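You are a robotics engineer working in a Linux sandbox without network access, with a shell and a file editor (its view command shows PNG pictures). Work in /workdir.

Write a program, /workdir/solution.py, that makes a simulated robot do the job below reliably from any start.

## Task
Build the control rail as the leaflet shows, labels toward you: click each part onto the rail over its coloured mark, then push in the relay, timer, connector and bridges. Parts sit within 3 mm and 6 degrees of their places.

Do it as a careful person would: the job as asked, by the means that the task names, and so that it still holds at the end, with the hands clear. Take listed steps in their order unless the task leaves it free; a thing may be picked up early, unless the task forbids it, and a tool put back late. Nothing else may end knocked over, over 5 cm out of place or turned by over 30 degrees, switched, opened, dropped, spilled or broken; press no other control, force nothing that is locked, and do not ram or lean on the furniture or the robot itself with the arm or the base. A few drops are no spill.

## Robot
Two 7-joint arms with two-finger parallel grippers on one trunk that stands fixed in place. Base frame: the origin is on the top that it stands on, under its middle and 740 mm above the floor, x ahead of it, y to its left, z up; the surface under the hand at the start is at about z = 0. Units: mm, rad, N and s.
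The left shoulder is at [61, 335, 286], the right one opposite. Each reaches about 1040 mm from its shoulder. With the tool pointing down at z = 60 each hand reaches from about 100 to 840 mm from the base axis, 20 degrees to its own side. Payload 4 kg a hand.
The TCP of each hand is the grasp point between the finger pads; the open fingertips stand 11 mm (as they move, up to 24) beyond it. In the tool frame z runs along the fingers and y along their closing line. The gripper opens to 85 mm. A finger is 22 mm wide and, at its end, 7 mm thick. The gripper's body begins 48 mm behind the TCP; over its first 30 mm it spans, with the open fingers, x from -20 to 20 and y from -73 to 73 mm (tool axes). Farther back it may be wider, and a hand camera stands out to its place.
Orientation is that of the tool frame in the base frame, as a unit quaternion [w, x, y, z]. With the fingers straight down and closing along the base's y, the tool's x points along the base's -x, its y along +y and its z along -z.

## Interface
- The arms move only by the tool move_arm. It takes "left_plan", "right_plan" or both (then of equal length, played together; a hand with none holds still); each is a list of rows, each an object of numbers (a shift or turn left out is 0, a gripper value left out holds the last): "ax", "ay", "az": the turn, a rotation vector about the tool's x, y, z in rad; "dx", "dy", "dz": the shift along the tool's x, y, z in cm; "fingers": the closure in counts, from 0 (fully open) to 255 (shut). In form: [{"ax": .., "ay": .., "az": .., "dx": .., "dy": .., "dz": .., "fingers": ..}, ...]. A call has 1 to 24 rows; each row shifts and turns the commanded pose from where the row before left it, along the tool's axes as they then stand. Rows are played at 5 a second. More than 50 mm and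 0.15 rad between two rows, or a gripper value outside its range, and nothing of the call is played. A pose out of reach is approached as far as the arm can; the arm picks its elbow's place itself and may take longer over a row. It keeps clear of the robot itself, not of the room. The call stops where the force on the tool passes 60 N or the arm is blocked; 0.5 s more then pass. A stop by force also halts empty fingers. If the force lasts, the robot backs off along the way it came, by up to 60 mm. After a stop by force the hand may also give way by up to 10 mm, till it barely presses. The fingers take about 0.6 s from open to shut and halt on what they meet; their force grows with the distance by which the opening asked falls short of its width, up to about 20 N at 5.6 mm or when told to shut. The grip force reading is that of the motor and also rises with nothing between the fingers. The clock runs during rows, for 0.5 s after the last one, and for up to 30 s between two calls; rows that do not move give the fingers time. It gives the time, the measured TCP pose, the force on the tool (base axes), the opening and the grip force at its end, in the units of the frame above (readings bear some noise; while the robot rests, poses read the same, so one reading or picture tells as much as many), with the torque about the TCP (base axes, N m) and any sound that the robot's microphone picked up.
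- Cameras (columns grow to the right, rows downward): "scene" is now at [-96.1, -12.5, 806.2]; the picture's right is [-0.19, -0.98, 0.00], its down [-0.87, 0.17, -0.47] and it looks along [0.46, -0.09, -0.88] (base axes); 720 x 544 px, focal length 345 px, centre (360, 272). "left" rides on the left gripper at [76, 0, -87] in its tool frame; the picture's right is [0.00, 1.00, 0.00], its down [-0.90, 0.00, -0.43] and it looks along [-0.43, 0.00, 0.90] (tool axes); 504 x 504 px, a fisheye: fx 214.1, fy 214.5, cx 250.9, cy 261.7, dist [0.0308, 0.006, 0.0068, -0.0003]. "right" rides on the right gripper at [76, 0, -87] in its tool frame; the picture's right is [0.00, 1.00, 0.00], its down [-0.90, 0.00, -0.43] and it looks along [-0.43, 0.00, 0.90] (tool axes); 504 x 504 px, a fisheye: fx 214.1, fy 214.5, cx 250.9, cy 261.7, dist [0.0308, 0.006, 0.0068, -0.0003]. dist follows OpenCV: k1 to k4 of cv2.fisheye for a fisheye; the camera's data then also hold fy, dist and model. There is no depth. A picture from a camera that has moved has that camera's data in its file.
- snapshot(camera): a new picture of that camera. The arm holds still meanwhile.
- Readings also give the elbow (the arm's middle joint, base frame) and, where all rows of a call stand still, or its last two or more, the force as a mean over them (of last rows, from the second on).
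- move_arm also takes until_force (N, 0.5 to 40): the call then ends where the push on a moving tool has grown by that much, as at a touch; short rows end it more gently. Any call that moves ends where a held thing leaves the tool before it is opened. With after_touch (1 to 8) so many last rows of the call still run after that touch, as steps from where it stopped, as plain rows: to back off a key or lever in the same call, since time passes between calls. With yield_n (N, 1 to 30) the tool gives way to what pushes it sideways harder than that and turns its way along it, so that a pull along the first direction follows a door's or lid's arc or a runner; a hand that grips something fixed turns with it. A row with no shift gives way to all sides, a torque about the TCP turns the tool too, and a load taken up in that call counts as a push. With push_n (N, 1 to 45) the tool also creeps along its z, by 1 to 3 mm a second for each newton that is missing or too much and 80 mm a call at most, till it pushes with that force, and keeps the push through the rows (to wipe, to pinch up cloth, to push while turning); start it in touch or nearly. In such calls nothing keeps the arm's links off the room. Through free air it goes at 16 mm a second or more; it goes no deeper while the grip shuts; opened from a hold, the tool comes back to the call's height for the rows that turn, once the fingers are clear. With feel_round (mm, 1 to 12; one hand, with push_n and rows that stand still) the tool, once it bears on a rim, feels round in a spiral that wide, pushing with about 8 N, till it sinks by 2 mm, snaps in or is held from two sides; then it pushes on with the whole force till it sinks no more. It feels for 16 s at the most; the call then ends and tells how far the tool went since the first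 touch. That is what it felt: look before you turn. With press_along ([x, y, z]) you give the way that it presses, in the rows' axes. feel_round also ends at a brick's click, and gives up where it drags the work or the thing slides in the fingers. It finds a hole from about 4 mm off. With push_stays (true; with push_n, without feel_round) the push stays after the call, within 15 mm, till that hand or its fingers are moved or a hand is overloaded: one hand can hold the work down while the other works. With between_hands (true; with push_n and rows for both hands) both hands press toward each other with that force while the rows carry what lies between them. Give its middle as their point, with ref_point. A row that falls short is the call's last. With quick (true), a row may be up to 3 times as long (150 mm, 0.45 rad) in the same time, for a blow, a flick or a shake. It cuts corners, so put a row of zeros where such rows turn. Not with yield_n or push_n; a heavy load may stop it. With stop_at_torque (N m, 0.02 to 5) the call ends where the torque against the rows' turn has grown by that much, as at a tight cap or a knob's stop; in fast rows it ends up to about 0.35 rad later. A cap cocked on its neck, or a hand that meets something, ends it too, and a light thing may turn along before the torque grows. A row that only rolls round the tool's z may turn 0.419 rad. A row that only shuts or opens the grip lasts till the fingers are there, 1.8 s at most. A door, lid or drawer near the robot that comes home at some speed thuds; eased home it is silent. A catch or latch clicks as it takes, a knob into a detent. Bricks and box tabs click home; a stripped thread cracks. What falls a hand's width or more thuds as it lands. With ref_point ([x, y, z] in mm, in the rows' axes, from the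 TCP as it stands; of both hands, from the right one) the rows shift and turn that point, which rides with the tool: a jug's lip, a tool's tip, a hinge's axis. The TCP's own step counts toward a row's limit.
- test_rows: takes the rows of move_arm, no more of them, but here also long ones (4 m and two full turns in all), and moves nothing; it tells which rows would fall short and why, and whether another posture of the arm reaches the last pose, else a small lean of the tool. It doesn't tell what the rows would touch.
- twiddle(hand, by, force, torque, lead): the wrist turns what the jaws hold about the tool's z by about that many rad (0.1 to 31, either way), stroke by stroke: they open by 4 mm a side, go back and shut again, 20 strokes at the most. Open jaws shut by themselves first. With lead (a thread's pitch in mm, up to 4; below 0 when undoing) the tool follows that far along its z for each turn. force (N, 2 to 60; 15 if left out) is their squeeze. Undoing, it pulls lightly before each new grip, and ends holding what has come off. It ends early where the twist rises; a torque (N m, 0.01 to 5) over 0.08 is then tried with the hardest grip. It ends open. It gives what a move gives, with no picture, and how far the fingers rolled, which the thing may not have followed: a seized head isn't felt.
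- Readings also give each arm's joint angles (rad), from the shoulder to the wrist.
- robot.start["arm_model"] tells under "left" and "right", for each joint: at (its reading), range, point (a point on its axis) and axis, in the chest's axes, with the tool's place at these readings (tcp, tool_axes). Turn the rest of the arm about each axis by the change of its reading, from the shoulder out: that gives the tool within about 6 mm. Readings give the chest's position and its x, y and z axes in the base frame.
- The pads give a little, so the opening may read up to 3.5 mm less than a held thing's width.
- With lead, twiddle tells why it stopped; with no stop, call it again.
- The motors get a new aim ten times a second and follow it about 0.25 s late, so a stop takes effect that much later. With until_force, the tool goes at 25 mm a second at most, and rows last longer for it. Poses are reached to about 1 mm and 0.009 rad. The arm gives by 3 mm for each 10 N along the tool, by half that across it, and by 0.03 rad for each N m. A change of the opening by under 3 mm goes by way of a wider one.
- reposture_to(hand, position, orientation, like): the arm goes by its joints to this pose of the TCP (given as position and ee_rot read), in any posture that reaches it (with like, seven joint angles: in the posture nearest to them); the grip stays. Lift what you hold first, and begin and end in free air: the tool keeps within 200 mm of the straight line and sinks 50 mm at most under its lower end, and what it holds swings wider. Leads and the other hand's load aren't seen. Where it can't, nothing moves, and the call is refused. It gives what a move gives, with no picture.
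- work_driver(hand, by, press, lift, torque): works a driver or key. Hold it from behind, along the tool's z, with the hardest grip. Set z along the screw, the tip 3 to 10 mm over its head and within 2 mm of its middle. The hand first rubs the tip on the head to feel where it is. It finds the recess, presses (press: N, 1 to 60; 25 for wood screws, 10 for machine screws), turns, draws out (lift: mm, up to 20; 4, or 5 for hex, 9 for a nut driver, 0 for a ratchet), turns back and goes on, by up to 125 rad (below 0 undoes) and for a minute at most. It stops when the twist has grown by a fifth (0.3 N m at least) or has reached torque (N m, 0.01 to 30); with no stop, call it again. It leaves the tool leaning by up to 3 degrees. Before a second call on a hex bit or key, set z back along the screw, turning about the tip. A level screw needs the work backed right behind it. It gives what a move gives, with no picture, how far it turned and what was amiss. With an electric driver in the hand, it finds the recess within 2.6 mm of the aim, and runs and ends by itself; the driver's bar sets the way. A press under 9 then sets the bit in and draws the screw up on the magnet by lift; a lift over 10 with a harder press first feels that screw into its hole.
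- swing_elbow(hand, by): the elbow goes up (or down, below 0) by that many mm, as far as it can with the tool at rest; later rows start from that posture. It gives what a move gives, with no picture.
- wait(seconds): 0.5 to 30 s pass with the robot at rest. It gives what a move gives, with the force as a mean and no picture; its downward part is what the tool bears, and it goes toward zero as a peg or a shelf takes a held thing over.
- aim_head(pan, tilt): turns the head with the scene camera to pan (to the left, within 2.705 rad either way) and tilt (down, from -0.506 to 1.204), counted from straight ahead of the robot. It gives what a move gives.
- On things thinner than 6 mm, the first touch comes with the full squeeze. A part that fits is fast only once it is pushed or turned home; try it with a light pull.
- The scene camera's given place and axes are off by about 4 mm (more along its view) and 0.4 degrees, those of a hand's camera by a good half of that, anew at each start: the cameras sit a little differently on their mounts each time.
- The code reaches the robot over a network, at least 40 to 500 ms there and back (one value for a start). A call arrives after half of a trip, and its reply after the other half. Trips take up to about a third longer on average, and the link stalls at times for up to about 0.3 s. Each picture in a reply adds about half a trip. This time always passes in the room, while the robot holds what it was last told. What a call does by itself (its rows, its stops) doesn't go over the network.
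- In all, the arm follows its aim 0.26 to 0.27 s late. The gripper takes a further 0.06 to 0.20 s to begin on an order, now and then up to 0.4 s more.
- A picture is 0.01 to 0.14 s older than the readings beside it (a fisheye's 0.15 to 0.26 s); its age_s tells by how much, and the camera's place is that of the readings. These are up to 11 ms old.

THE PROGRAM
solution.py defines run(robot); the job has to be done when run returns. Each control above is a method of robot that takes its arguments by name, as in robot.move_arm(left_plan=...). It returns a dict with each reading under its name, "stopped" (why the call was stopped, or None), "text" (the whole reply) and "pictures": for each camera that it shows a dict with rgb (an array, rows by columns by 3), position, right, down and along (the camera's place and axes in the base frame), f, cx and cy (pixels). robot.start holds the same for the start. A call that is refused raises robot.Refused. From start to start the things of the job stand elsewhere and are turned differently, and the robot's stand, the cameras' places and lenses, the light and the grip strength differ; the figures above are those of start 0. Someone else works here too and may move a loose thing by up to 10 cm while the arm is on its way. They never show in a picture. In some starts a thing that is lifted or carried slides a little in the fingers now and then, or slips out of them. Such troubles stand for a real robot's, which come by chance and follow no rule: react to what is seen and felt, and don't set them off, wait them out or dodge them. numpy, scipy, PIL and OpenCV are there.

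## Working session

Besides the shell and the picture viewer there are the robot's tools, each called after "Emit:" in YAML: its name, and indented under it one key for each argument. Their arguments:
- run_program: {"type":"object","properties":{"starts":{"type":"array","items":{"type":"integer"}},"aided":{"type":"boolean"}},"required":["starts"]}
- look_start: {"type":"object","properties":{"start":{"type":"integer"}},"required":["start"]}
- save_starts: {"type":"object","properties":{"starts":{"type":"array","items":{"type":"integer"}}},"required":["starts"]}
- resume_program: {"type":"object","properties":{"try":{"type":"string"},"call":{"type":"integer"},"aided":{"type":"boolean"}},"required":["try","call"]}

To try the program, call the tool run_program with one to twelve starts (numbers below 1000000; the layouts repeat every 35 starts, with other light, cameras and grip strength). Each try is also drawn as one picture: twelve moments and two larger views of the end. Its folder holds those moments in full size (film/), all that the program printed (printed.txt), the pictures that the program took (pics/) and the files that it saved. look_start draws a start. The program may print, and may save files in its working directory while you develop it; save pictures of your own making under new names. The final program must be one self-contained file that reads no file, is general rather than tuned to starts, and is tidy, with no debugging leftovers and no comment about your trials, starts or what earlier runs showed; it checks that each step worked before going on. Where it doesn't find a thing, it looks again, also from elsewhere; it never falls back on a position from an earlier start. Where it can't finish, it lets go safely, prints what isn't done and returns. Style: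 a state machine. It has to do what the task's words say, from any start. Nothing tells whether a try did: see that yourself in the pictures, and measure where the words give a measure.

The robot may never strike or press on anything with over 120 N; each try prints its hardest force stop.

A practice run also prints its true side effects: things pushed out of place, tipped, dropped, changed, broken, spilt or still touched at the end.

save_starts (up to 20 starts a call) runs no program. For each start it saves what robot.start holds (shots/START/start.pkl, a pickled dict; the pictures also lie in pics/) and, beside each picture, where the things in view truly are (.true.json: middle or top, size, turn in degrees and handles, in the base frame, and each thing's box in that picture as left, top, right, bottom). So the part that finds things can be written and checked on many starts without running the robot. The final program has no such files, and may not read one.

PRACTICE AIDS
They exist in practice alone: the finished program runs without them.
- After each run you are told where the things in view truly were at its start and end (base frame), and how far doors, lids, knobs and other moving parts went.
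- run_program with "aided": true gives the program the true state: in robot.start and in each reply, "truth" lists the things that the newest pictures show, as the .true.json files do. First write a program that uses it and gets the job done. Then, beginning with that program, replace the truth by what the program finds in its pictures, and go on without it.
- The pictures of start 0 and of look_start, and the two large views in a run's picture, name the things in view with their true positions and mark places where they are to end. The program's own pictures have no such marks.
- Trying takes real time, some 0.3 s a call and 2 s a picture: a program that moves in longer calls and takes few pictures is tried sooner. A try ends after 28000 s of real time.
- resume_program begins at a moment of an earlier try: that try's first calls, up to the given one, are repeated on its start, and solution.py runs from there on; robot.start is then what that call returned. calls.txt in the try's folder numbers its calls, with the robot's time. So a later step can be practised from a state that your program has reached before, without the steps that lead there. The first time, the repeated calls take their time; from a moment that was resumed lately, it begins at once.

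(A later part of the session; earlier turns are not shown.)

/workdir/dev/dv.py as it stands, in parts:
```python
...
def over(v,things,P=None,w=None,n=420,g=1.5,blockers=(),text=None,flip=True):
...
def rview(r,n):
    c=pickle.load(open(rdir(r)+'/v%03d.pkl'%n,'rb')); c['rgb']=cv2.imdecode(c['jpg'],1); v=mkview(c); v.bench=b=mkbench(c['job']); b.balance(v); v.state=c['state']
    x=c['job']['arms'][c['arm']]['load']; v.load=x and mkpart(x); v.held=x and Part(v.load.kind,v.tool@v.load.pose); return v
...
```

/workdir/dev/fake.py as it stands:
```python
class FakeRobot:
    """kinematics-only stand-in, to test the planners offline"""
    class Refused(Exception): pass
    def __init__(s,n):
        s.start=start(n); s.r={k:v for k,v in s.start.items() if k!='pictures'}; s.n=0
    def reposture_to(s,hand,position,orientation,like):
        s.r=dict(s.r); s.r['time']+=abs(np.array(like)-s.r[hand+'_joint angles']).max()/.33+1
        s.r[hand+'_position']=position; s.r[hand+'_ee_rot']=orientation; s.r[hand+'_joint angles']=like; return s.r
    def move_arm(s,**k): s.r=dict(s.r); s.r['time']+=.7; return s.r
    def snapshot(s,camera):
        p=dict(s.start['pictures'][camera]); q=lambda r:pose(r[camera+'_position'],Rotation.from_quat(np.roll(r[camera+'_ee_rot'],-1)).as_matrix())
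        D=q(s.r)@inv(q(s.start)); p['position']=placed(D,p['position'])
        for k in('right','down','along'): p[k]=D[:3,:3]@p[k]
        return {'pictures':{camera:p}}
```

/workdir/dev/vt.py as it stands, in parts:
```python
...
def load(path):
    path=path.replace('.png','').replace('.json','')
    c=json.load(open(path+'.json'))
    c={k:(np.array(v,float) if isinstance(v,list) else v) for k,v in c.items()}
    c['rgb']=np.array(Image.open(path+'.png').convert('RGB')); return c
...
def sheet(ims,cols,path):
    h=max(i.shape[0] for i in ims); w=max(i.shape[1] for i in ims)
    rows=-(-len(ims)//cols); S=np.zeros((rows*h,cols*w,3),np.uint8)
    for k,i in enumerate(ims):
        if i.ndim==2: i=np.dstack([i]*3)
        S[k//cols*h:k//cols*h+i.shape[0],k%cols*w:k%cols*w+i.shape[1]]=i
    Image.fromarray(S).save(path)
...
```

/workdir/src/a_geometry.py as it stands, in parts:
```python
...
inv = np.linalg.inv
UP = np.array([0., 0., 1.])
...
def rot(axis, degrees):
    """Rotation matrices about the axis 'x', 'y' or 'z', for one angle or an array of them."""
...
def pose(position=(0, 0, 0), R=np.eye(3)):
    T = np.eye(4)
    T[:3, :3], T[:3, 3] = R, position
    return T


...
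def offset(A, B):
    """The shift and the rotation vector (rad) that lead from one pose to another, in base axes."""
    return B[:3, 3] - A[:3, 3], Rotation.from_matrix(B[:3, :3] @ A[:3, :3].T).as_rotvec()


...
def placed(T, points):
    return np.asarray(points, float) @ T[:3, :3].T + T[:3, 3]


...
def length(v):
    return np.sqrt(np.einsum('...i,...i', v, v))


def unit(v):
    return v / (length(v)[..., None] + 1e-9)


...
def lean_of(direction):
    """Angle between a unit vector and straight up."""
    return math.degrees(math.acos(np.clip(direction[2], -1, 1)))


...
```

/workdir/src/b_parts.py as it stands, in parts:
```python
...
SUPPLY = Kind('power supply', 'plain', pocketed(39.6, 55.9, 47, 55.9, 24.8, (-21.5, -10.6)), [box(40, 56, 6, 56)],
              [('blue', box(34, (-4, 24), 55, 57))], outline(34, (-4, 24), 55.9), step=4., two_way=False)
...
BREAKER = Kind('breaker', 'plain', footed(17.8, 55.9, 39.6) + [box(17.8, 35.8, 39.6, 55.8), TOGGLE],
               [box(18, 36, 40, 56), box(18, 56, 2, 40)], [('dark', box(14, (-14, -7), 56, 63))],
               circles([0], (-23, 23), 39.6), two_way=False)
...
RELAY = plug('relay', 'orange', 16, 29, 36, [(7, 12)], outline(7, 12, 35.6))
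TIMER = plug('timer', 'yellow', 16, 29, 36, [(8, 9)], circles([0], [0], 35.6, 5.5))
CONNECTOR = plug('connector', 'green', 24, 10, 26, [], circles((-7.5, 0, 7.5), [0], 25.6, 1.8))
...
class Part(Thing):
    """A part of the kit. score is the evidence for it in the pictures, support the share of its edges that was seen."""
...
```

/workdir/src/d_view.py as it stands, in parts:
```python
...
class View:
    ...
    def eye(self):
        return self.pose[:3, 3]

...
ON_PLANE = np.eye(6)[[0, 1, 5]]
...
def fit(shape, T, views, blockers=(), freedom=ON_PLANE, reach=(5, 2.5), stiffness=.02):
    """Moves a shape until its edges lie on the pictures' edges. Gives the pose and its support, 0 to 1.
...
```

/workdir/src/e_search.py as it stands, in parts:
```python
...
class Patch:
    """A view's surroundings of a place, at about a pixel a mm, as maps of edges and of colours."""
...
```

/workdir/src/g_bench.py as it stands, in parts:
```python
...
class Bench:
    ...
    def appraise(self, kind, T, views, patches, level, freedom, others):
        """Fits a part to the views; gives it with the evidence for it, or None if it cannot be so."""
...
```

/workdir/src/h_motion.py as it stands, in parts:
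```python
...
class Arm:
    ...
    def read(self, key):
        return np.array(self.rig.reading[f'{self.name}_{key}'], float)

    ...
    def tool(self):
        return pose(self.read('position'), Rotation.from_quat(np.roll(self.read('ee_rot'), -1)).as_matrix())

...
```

```bash
cd /workdir; python - <<'E'
exec(open('/workdir/dev/dv.py').read())
def slide(v,part,dirs,rotate):
    x,y,z=v.tool[:3,:3].T
    fr=np.array([[*d,0,0,0] for d in dirs]+[[0,0,0,*y]]*rotate)
    return fit(part.shape,part.pose,[v],(),fr,(4,2.5,2))
L0=None
for n in range(24,205):
    v=rview('011',n)
    if not v.load: continue
    x,y,z=v.tool[:3,:3].T
    if v.state=='grasp':
        T,s=slide(v,v.held,[unit(np.cross(y,UP))],0); L0=inv(v.tool)@T; k=v.load.kind; arm=v.name
        print(); print(n,v.name[0],k.name[:9],'dx %.1f s %.2f'%((L0-v.load.pose)[0,3],s),end=' | ')
    if v.name!=arm: L0=None
    if L0 is None: continue
    p=Part(k,v.tool@L0); perp=unit(np.cross(y,p.middle-v.eye))
    T,s=slide(v,p,[perp],1); T1,s1=slide(v,p,[perp],0); q=Part(k,T)
    print('%s %.1f (%.1f r%.1f) %.2f'%(v.state[0],(Part(k,T1).middle-p.middle)@perp,(q.middle-p.middle)@perp,np.degrees(offset(p.pose,T)[1]@y),s),end='; ')
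print()
ims=[]
for n in range(24,205):
    v=rview('011',n)
    if v.state=='approach':
        b=v.bench; P=placed(v.tool,(0,0,0)); p=min(b.loose,key=lambda p:length((p.middle-P)[:2]))
        if p.kind in(RELAY,TIMER,CONNECTOR,SUPPLY,BREAKER):
            out=[]
            for R in (np.eye(3),rot('y',180) if p.kind.two_way else rot('z',180)):
                T=p.pose@pose(p.shape.middle,R)@pose(-p.shape.middle)
                q=b.appraise(p.kind,T,[v],[Patch(v,p.middle,70)],0,ON_PLANE,[]); out.append(q and '%.0f %.2f'%(q.score,q.support))
            print(n,p.kind.name,'up %.0f'%lean_of(p.pose[:3,2]),out)
            if p.kind is TIMER: ims.append(over(v,[p],n=200,text=str(n)))
sheet(ims,8,'/workdir/v/a.png')
E
```

```text
25 r power sup dx -0.0 s 0.46 | g 0.0 (0.3 r1.0) 0.53; c -0.9 (-0.9 r-0.0) 0.51; i -1.0 (-1.0 r-0.6) 0.49; 
30 r breaker dx -0.4 s 0.40 | g 0.0 (0.0 r0.4) 0.40; c 2.7 (0.9 r5.0) 0.27; c 2.5 (0.7 r5.3) 0.30; i -0.2 (-0.3 r1.2) 0.20; 
36 r black soc dx 0.0 s 0.52 | g -0.0 (-0.0 r-0.0) 0.52; c -0.2 (-0.3 r-0.7) 0.56; i -0.4 (-0.2 r5.1) 0.40; 
41 r teal sock dx -0.1 s 0.55 | g 0.0 (0.1 r0.6) 0.56; c -0.2 (-0.2 r0.5) 0.55; i -0.2 (-0.3 r-2.6) 0.51; 
46 r grey term dx -0.7 s 0.39 | g 0.0 (0.0 r0.2) 0.39; c -0.3 (-0.3 r-0.4) 0.63; i -0.4 (-0.5 r-0.9) 0.62; 
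51 r grey term dx -0.1 s 0.36 | g -0.0 (0.0 r-0.6) 0.36; c -0.6 (-0.6 r0.3) 0.54; i -0.4 (-0.8 r-1.9) 0.50; 
56 r grey term dx -0.3 s 0.48 | g -0.0 (0.1 r0.7) 0.49; c 0.3 (0.3 r-0.3) 0.58; i -0.6 (-0.7 r-0.4) 0.38; 
61 l grey term dx -0.6 s 0.51 | g 0.0 (-0.0 r-0.1) 0.51; c 0.5 (0.6 r0.2) 0.60; i 0.5 (0.5 r-0.0) 0.57; 
66 l blue term dx -1.2 s 0.59 | g -0.0 (0.3 r1.3) 0.66; c -0.2 (-0.0 r0.5) 0.60; i -0.6 (-0.6 r0.1) 0.55; 
71 l blue term dx -0.1 s 0.62 | g -0.0 (0.1 r0.8) 0.65; c -0.6 (-0.6 r0.4) 0.63; i -0.7 (-0.6 r0.3) 0.53; 
76 r green ter dx -0.0 s 0.59 | g 0.0 (0.0 r0.1) 0.59; c -0.6 (-0.6 r0.0) 0.55; i 0.2 (-0.2 r-1.4) 0.48; 
81 l green ter dx -0.6 s 0.56 | g 0.0 (0.0 r0.2) 0.56; c -0.9 (-1.0 r-0.2) 0.48; i -0.7 (-0.7 r-0.0) 0.54; 
86 l end stop dx -0.0 s 0.24 | g 0.0 (-0.0 r1.9) 0.25; s 1.2 (1.2 r-0.1) 0.27; 
90 l end stop dx -0.4 s 0.58 | g -0.0 (0.0 r0.6) 0.60; c -0.5 (-0.5 r0.1) 0.52; i -0.5 (-1.8 r-4.6) 0.41; 
95 l relay dx 0.1 s 0.49 | g -0.0 (0.1 r0.9) 0.50; s -0.3 (-0.3 r0.1) 0.62; 
99 l relay dx -0.5 s 0.43 | g 0.1 (0.0 r1.2) 0.50; c -0.3 (-0.3 r0.3) 0.52; i -0.6 (-0.7 r-0.4) 0.43; s -0.2 (-0.4 r-1.4) 0.53; s -0.2 (-0.4 r-1.6) 0.52; 
106 l relay dx 0.0 s 0.46 | g -0.0 (0.0 r0.2) 0.47; c -0.7 (-0.7 r0.6) 0.48; i -1.0 (-1.0 r0.2) 0.41; 
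111 r timer dx -0.3 s 0.48 | g 0.0 (0.0 r0.5) 0.49; s 0.3 (0.4 r0.5) 0.60; 
115 r timer dx -0.3 s 0.54 | g -0.0 (0.1 r0.8) 0.58; c 0.0 (0.2 r0.9) 0.52; i -0.9 (-1.0 r-1.8) 0.53; s 0.1 (0.2 r0.7) 0.60; s 0.2 (0.3 r0.5) 0.58; 
122 r timer dx -0.6 s 0.56 | g 0.0 (0.0 r0.2) 0.56; c 0.3 (0.4 r0.4) 0.51; s 0.2 (0.3 r0.4) 0.50; s 0.3 (0.4 r0.5) 0.48; 
128 r timer dx 0.4 s 0.53 | g -0.0 (-0.1 r-1.5) 0.61; s 0.1 (0.4 r3.0) 0.56; 
132 r timer dx -0.2 s 0.36 | g 0.0 (-0.1 r-1.9) 0.44; s 1.1 (1.2 r2.4) 0.63; s 1.1 (1.2 r2.2) 0.56; 
137 r timer dx -0.8 s 0.53 | g 0.1 (0.2 r1.2) 0.61; s -0.0 (0.0 r0.9) 0.53; 
141 r timer dx -0.6 s 0.46 | g -0.0 (0.1 r1.0) 0.51; s 0.9 (0.7 r1.4) 0.49; s 0.6 (0.9 r3.5) 0.44; 
146 r timer dx -0.4 s 0.52 | g 0.0 (0.1 r0.6) 0.53; c 0.0 (0.0 r0.1) 0.56; i -0.4 (0.6 r3.1) 0.56; s 0.1 (0.1 r-0.1) 0.56; s 0.1 (0.1 r0.0) 0.60; 
153 r timer dx -0.1 s 0.56 | g 0.0 (0.1 r0.5) 0.57; c -0.1 (-0.0 r0.6) 0.55; i 0.1 (0.3 r2.0) 0.55; 
158 l connector dx -0.0 s 0.36 | g 0.0 (0.0 r0.2) 0.36; c -0.3 (-0.3 r0.3) 0.40; i -0.4 (-0.4 r0.2) 0.39; 
163 r red bridg dx -0.7 s 0.59 | g 0.0 (0.0 r0.2) 0.59; h 0.9 (0.9 r2.5) 0.61; s 1.0 (1.0 r1.5) 0.58; 
168 r red bridg dx -0.6 s 0.55 | g 0.0 (0.0 r1.9) 0.56; h 0.2 (0.2 r2.8) 0.62; 
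176 l red bridg dx -0.7 s 0.42 | g 0.0 (0.0 r0.3) 0.41; s 0.2 (0.2 r-0.9) 0.47; s 0.1 (0.1 r-1.2) 0.59; 
181 l red bridg dx -0.4 s 0.40 | g 0.0 (0.0 r0.7) 0.40; h -0.1 (-0.1 r2.3) 0.45; s 0.2 (0.1 r2.4) 0.45; 
186 l red bridg dx -0.4 s 0.44 | g 0.0 (0.0 r0.2) 0.44; h -0.0 (-0.0 r1.7) 0.44; s 0.2 (0.2 r-0.1) 0.45; 
191 l red bridg dx -0.4 s 0.45 | g 0.0 (-0.0 r2.3) 0.47; h -0.3 (-0.3 r2.0) 0.43; s 0.1 (0.1 r2.1) 0.46; 
196 l red bridg dx -0.6 s 0.40 | g 0.0 (-0.0 r1.7) 0.42; h -0.6 (-0.6 r2.0) 0.42; 
24 power supply up 0 ['308 0.58', None]
29 breaker up 0 ['147 0.61', '96 0.55']
94 relay up 0 ['202 0.71', '190 0.73']
98 relay up 0 ['204 0.70', '182 0.71']
105 relay up 0 ['199 0.70', '191 0.70']
110 timer up 0 ['189 0.65', '183 0.63']
114 timer up 0 ['189 0.64', '184 0.62']
121 timer up 0 ['183 0.64', '179 0.62']
127 timer up 180 ['176 0.67', '182 0.64']
131 timer up 90 ['193 0.73', '169 0.68']
136 timer up 180 ['197 0.70', '153 0.59']
140 timer up 91 ['204 0.75', '179 0.71']
145 timer up 0 ['190 0.65', '189 0.64']
152 timer up 0 ['186 0.64', '183 0.62']
157 connector up 0 ['93 0.62', '81 0.61']
```

View /workdir/v/a.png

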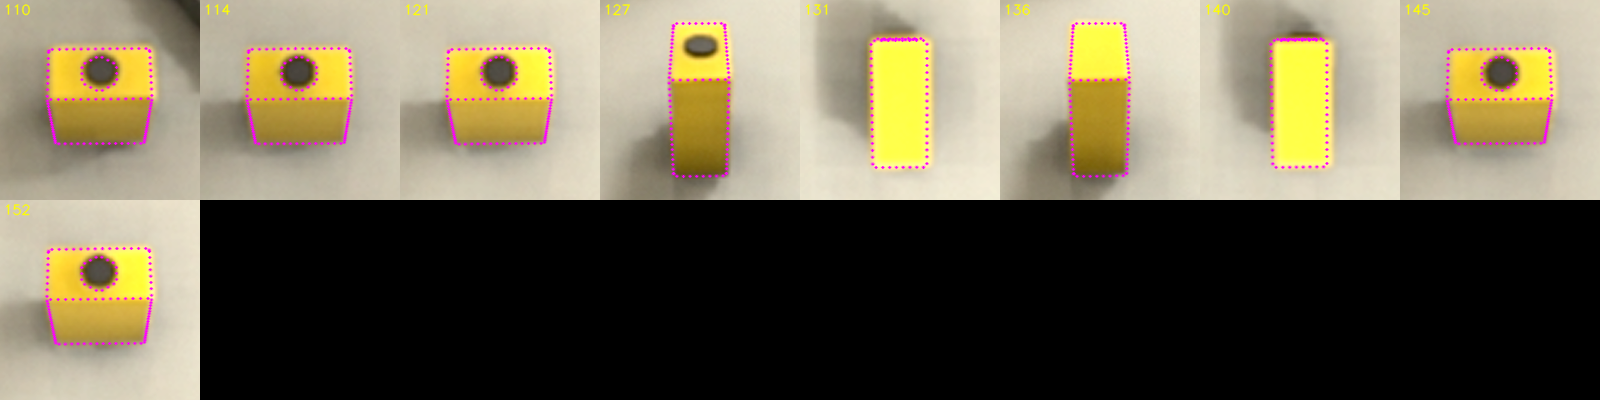

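```bash
cd /workdir; ls; wc -l src/*; cat src/a_geometry.py src/b_parts.py
```

```text
bak
data
dev
pics
runs
shots
solution.py
src
start0
tab.py
v
   217 src/a_geometry.py
   131 src/b_parts.py
    50 src/c_gripper.py
   131 src/d_view.py
   147 src/e_search.py
   119 src/f_room.py
   244 src/g_bench.py
   312 src/h_motion.py
   246 src/i_plan.py
   110 src/j_look.py
   338 src/k_job.py
  2045 total
"""Builds the control rail: finds the parts, clicks them onto the rail and plugs in the rest.

Lengths are in mm and angles in degrees, but for the joints (rad). A pose is a 4 x 4 matrix.
A part's own frame has its origin under its middle, x along the rail, y to its back and z up.
"""
import itertools
import math
from collections import Counter, namedtuple

import cv2
import numpy as np
from scipy.spatial.transform import Rotation

cv2.setNumThreads(1)
inv = np.linalg.inv
UP = np.array([0., 0., 1.])


# ------------------------------------------------------------------------------------ geometry

def rot(axis, degrees):
    """Rotation matrices about the axis 'x', 'y' or 'z', for one angle or an array of them."""
    angle = np.radians(degrees)
    k = 'xyz'.index(axis)
    i, j = (k + 1) % 3, (k + 2) % 3
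    R = np.zeros(np.shape(angle) + (3, 3))
    R[..., k, k] = 1
    R[..., i, i] = R[..., j, j] = np.cos(angle)
    R[..., j, i] = np.sin(angle)
    R[..., i, j] = -np.sin(angle)
    return R


def pose(position=(0, 0, 0), R=np.eye(3)):
    T = np.eye(4)
    T[:3, :3], T[:3, 3] = R, position
    return T


def nudge(step):
    """The pose for a shift and a rotation vector (degrees), given as six numbers."""
    return pose(step[:3], Rotation.from_rotvec(np.radians(step[3:6])).as_matrix())


def offset(A, B):
    """The shift and the rotation vector (rad) that lead from one pose to another, in base axes."""
    return B[:3, 3] - A[:3, 3], Rotation.from_matrix(B[:3, :3] @ A[:3, :3].T).as_rotvec()


def raised(T, height):
    return pose(UP * height) @ T


def placed(T, points):
    return np.asarray(points, float) @ T[:3, :3].T + T[:3, 3]


def local(T, points):
    return (np.asarray(points, float) - T[:3, 3]) @ T[:3, :3]


def length(v):
    return np.sqrt(np.einsum('...i,...i', v, v))


def unit(v):
    return v / (length(v)[..., None] + 1e-9)


def angle_of(R):
    return math.degrees(math.acos(np.clip((np.trace(R[:3, :3]) - 1) / 2, -1, 1)))


def lean_of(direction):
    """Angle between a unit vector and straight up."""
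    return math.degrees(math.acos(np.clip(direction[2], -1, 1)))


def heading(direction):
    return math.degrees(math.atan2(direction[1], direction[0]))


def facing_down(position, yaw, pitch=0):
    """A tool pose; its camera lies opposite to the heading yaw, toward which pitch lifts the fingers."""
    return pose(position, rot('z', yaw) @ rot('y', 180 - pitch))


def grid(xs, ys, z=0.):
    X, Y = np.meshgrid(xs, ys, indexing='ij')
    return np.stack([X, Y, np.full(X.shape, float(z))], -1)


def spaced(a, b, step):
    """Evenly spaced points between a and b, the ends left out."""
    a, b = np.asarray(a, float), np.asarray(b, float)
    n = max(1, round(float(np.linalg.norm(b - a)) / step))
    return a + np.multiply.outer((np.arange(n) + .5) / n, b - a)


def box(x, y, z0, z1):
    """A box from two heights and its extent in x and y: a width about 0, or a pair of limits."""
    x, y = [(-v / 2, v / 2) if np.isscalar(v) else v for v in (x, y)]
    return (x[0], y[0], z0), (x[1], y[1], z1)


def outline(x, y, z):
    """The four sides of a level rectangle."""
    (x0, y0, _), (x1, y1, _) = box(x, y, z, z)
    corners = [(x0, y0, z), (x1, y0, z), (x1, y1, z), (x0, y1, z)]
    return list(zip(corners, corners[1:] + corners[:1]))


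class Shape:
    """A union of boxes with printed lines on it, and sample points on its edges and faces."""

    def __init__(self, boxes, lines=(), step=3.):
        self.lo, self.hi = np.array(boxes, float).transpose(1, 0, 2)
        self.bounds = np.array([self.lo.min(0), self.hi.max(0)])
        self.middle, self.size = self.bounds.mean(0), np.ptp(self.bounds, axis=0)
        self.radius = float(length(self.size)) / 2
        self.corners = np.array([c for lo, hi in boxes for c in itertools.product(*zip(lo, hi))], float)
        self.step = step
        self.hull = Shape([self.bounds], step=0) if len(boxes) > 1 else self
        if step:
            self._sample(lines, step)

    def _sample(self, lines, step):
        points, tangents, skin, normals = [], [], [], []
        for lo, hi in zip(self.lo, self.hi):
            for k in range(3):
                along, u, v = np.roll(np.eye(3), -k, 0)
                span = hi - lo
                around = .1 * np.array([u + v, u - v, v - u, -u - v])
                for i, j in itertools.product((0, 1), repeat=2):
                    a = lo + span * (i * u + j * v)
                    p = spaced(a, a + span * along, step)
                    p = p[(self.distance(p[:, None] + around) < 0).sum(1) % 2 == 1]
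                    points += list(p)
                    tangents += [along] * len(p)
                for i, normal in enumerate((-along, along)):
                    a = lo + span * along * i
                    p = spaced(a, a + span * u, 2 * step)[:, None] + spaced(0 * a, span * v, 2 * step)
                    p = p.reshape(-1, 3)
                    p = p[self.distance(p + .1 * normal) > 0]
                    skin += list(p)
                    normals += [normal] * len(p)
        for a, b in lines:
            p = spaced(a, b, step)
            points += list(p)
            tangents += [unit(np.subtract(b, a, dtype=float))] * len(p)
        self.points, self.tangents = np.array(points), np.array(tangents)
        self.skin, self.normals = np.array(skin), np.array(normals)

    def distance(self, points):
        """Signed distance of points, given in the shape's frame."""
        p = points[..., None, :]
        d = np.maximum(self.lo - p, p - self.hi)
        return (length(np.maximum(d, 0)) + np.minimum(d.max(-1), 0)).min(-1)

    def hides(self, eye, points, margin):
        """Which lines of sight pass through the boxes, grown by a margin."""
        enter, leave = 0., 1.
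        for k in range(3):
            start = points[..., k, None]
            rate = 1 / (eye[..., k, None] - start + 1e-7)
            a, b = (self.lo[:, k] - margin - start) * rate, (self.hi[:, k] + margin - start) * rate
            enter, leave = np.maximum(enter, np.minimum(a, b)), np.minimum(leave, np.maximum(a, b))
        return (enter < leave).any(-1)


class Thing:
    """A shape at a pose."""

    def __init__(self, shape, T=np.eye(4)):
        self.shape, self.pose = shape, T

    @property
    def middle(self):
        return placed(self.pose, self.shape.middle)

    @property
    def corners(self):
        return placed(self.pose, self.shape.corners)

    def distance(self, points):
        return self.shape.distance(local(self.pose, points))

    def hides(self, eye, points, margin=.5):
        """Which points it hides from the eye."""
        hidden = np.zeros(len(points), bool)
        near = sight_distance(self.middle[None], eye, points)[:, 0] < self.shape.radius + margin
        if near.any():
            hidden[near] = self.shape.hides(local(self.pose, eye), local(self.pose, points[near]), margin)
        return hidden


class Balls:
    """A body made of spheres."""

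    def __init__(self, centres, radii):
        self.centres = np.asarray(centres, float)
        self.radii = np.broadcast_to(np.asarray(radii, float), self.centres.shape[:-1])

    def distance(self, points):
        squares = (points ** 2).sum(-1)[..., None] - 2 * points @ self.centres.T + (self.centres ** 2).sum(1)
        return (np.sqrt(np.maximum(squares, 0)) - self.radii).min(-1)

    def hides(self, eye, points, margin=4.):
        return (sight_distance(self.centres, eye, points) < self.radii + margin).any(1)


def sight_distance(centres, eye, points):
    """How near each line from a point to the eye comes to each centre."""
    rays, to = points - eye, centres - eye
    dots, squares = rays @ to.T, (rays ** 2).sum(1)[:, None] + 1e-9
    t = np.clip(dots / squares, 0, 1)
    return np.sqrt(np.maximum((to ** 2).sum(1) - 2 * t * dots + t * t * squares, 0))


# ------------------------------------------------------------------------------- the kit's parts

BOARD_TOP, RAIL_TOP, FOOT = 11.7, 19.4, 5.7
SEAT = RAIL_TOP - FOOT
TRAY_TOP, TRAY_FLOOR = 16., 4.
COLOURS = ['plain', 'dark', 'red', 'orange', 'yellow', 'green', 'teal', 'blue']


def footed(width, span, top):
    """A body on the two feet that reach round the rail."""
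    return [box(width, span, FOOT, top), box(width, (18.6, span / 2), 0, FOOT), box(width, (-span / 2, -18.6), 0, FOOT)]


def pocketed(width, span, floor, top, x, y):
    """A footed body with a pocket, x wide, between the limits y."""
    return footed(width, span, floor) + [
        box(width, (-span / 2, y[0]), floor, top), box(width, (y[1], span / 2), floor, top),
        box((-width / 2, -x / 2), y, floor, top), box((x / 2, width / 2), y, floor, top)]


def circles(xs, ys, z, radius=3.2):
    """The borders of screw heads or other round marks."""
    ring = [(radius * math.cos(a), radius * math.sin(a)) for a in np.arange(7) * np.pi / 3]
    return [((x + a[0], y + a[1], z), (x + b[0], y + b[1], z)) for x in xs for y in ys for a, b in zip(ring, ring[1:])]


class Kind:
    """A kind of part. holds are the boxes that may be gripped; to fit it, the first one is gripped along y.

    paint lists boxes within which it has another colour; lines are the borders of its prints."""

    def __init__(self, name, colour, boxes, holds, paint=(), lines=(), step=3., two_way=True):
        self.name, self.colour, self.two_way = name, colour, two_way
        self.shape = Shape(boxes, lines, step)
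        self.holds = [np.array(h, float) for h in holds]
        self.paint = np.full(len(self.shape.skin), COLOURS.index(colour))
        for other, region in paint:
            self.paint[Shape([region], step=0).distance(self.shape.skin) < 0] = COLOURS.index(other)
        self.twins = [np.eye(4), pose(R=rot('z', 180))][:1 + two_way]


def socket(name, colour):
    return Kind(name, colour, pocketed(21.8, 55.8, 20, 27.8, 16.8, (-14.9, 14.9)), [box(22, 56, 2, 28)],
                [('plain', box(16, y, 27, 29)) for y in ((-25, -19), (19, 25))], circles((-5, 5), (-22, 22), 27.8))


def terminal(name, colour, paint=(), lines=outline(4.6, 4.6, 45.8)):
    labels = [('plain', box(10, y, 30, 32)) for y in ((-25, -18.5), (18.5, 25))]
    return Kind(name, colour, footed(11.9, 51.8, 31) + [box(11.9, 36, 31, 45.8)],
                [box(12, 36, 31, 46), box(12, 52, 2, 31)], labels + list(paint), lines + circles([0], (-11.5, 11.5), 45.8))


def plug(name, colour, x, y, z, marks, lines):
    return Kind(name, colour, [box(x - .7, y - .7, .1, z - .4)], [box(x, y, 0, z)],
                [('dark', box(mx, my, z - 1, z)) for mx, my in marks], lines, step=2.)


def bridge(name, colour):
    pins = [box((x - 1.7, x + 1.7), 2.4, 1.5, 11.3) for x in (-6.2, 6.2)]
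    return Kind(name, colour, [box(22.3, 8.4, 11.3, 26.7)] + pins, [box(23, 9, 11, 27), box(17, 7, 0, 27)],
                [('plain', box(30, 30, 0, 11.2))], step=2.)


SUPPLY = Kind('power supply', 'plain', pocketed(39.6, 55.9, 47, 55.9, 24.8, (-21.5, -10.6)), [box(40, 56, 6, 56)],
              [('blue', box(34, (-4, 24), 55, 57))], outline(34, (-4, 24), 55.9), step=4., two_way=False)
TOGGLE = box(13.4, (-13.9, -7.5), 55.8, 62.3)
BREAKER = Kind('breaker', 'plain', footed(17.8, 55.9, 39.6) + [box(17.8, 35.8, 39.6, 55.8), TOGGLE],
               [box(18, 36, 40, 56), box(18, 56, 2, 40)], [('dark', box(14, (-14, -7), 56, 63))],
               circles([0], (-23, 23), 39.6), two_way=False)
BLACK_SOCKET, TEAL_SOCKET = socket('black socket', 'dark'), socket('teal socket', 'teal')
GREY, BLUE = terminal('grey terminal', 'plain'), terminal('blue terminal', 'blue')
GREEN = terminal('green terminal', 'green', [('yellow', box(13, 13, 15, 47))], outline(11.9, 13, 45.8)[::2])
END_STOP = Kind('end stop', 'dark', footed(9.7, 45.8, 21.2) + [box(9.7, 29.6, 21.2, 37.5)],
                [box(10, 30, 21, 38), box(10, 46, 2, 21)], lines=circles([0], [0], 37.5))
RELAY = plug('relay', 'orange', 16, 29, 36, [(7, 12)], outline(7, 12, 35.6))
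TIMER = plug('timer', 'yellow', 16, 29, 36, [(8, 9)], circles([0], [0], 35.6, 5.5))
CONNECTOR = plug('connector', 'green', 24, 10, 26, [], circles((-7.5, 0, 7.5), [0], 25.6, 1.8))
RED_BRIDGE, BLUE_BRIDGE = bridge('red bridge', 'red'), bridge('blue bridge', 'blue')
BRIDGES = (RED_BRIDGE, BLUE_BRIDGE)

# The leaflet's steps: the rail's parts from the left, then each plug with its hosts and its seat in them.
ON_RAIL = [SUPPLY, BREAKER, BLACK_SOCKET, TEAL_SOCKET] + 4 * [GREY] + 2 * [BLUE] + 2 * [GREEN] + [END_STOP]
PLUGS = [(RELAY, (2,), (0, 0, 20)), (TIMER, (3,), (0, 0, 20)), (CONNECTOR, (0,), (0, -16.05, 47)),
         (RED_BRIDGE, (4, 5), (0, 0, 35)), (RED_BRIDGE, (6, 7), (0, 0, 35)), (BLUE_BRIDGE, (8, 9), (0, 0, 35))]
KIT = ON_RAIL + [kind for kind, _, _ in PLUGS]
KINDS = list(dict.fromkeys(KIT))
VIVID = [kind for kind in KINDS if kind.paint.max() > 1]
WIDTHS = np.array([np.ptp(kind.holds[0][:, 0]) for kind in ON_RAIL])
MARKS = np.cumsum(WIDTHS + .4) - (WIDTHS + .4) / 2 - (WIDTHS + .4).sum() / 2


def board_shape():
    """The board with its rail, its own end stop and its marks, about the middle of the marks."""
    lines = []
    borders = [-106.1, 106.1] + [MARKS[i] - WIDTHS[i] / 2 - .2 for i in (2, 3, 4, 8, 10, 12)]
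    for s in (-1, 1):
        lines += [((u - w / 2 + 2, s * 39.45, BOARD_TOP), (u + w / 2 - 2, s * 39.45, BOARD_TOP))
                  for u, w in zip(MARKS, WIDTHS)]
        lines += [((u, s * y, BOARD_TOP), (u, s * (y + 4), BOARD_TOP)) for u in borders for y in (22, 26, 30, 34)]
    rail = [box((-131.9, 126.9), y, RAIL_TOP - 1, RAIL_TOP) for y in ((12.5, 17.55), (-17.55, -12.5))]
    stop = [box((-116.8, -107.1), 45.6, RAIL_TOP, 34.8), box((-116.8, -107.1), 29.6, 34.8, 51)]
    return Shape([box((-152.4, 146.7), 119.55, 0, BOARD_TOP)] + rail + stop, lines, 6.)


def tray_shape(pockets):
    """A tray with pockets, each given by its middle and its size."""
    holes = sorted((x - w / 2, x + w / 2, y - d / 2, y + d / 2) for x, y, w, d in pockets)
    levels = sorted({-105, 105} | {y for hole in holes for y in hole[2:]})
    boxes = [box(200, 210, 0, TRAY_FLOOR)]
    for band in zip(levels, levels[1:]):
        walls = [-100] + [x for hole in holes if hole[2] < np.mean(band) < hole[3] for x in hole[:2]] + [100]
        boxes += [box(span, band, TRAY_FLOOR, TRAY_TOP) for span in zip(walls[::2], walls[1::2])]
    return Shape(boxes, step=6.)


BOARD = board_shape()
POCKETS = [[(x, y, 13, 53) for x in (-72, -36, 0, 36) for y in (67.3, -18.5)] + [(72, 67.3, 11, 47)]
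           + [(x, -85.5, 17, 5) for x in (-60, 0, 60)],
           [(x, 44.5, w, 57) for x, w in ((-70, 41), (-12, 23), (30, 23), (69.5, 19))]
           + [(-60, -50, 17, 30), (0, -50, 17, 30), (60, -50, 25, 11)]]
TRAYS = [tray_shape(pockets) for pockets in POCKETS]


class Part(Thing):
    """A part of the kit. score is the evidence for it in the pictures, support the share of its edges that was seen."""

    def __init__(self, kind, T):
        super().__init__(kind.shape, T)
        self.kind, self.score, self.support = kind, 0., 0.
```

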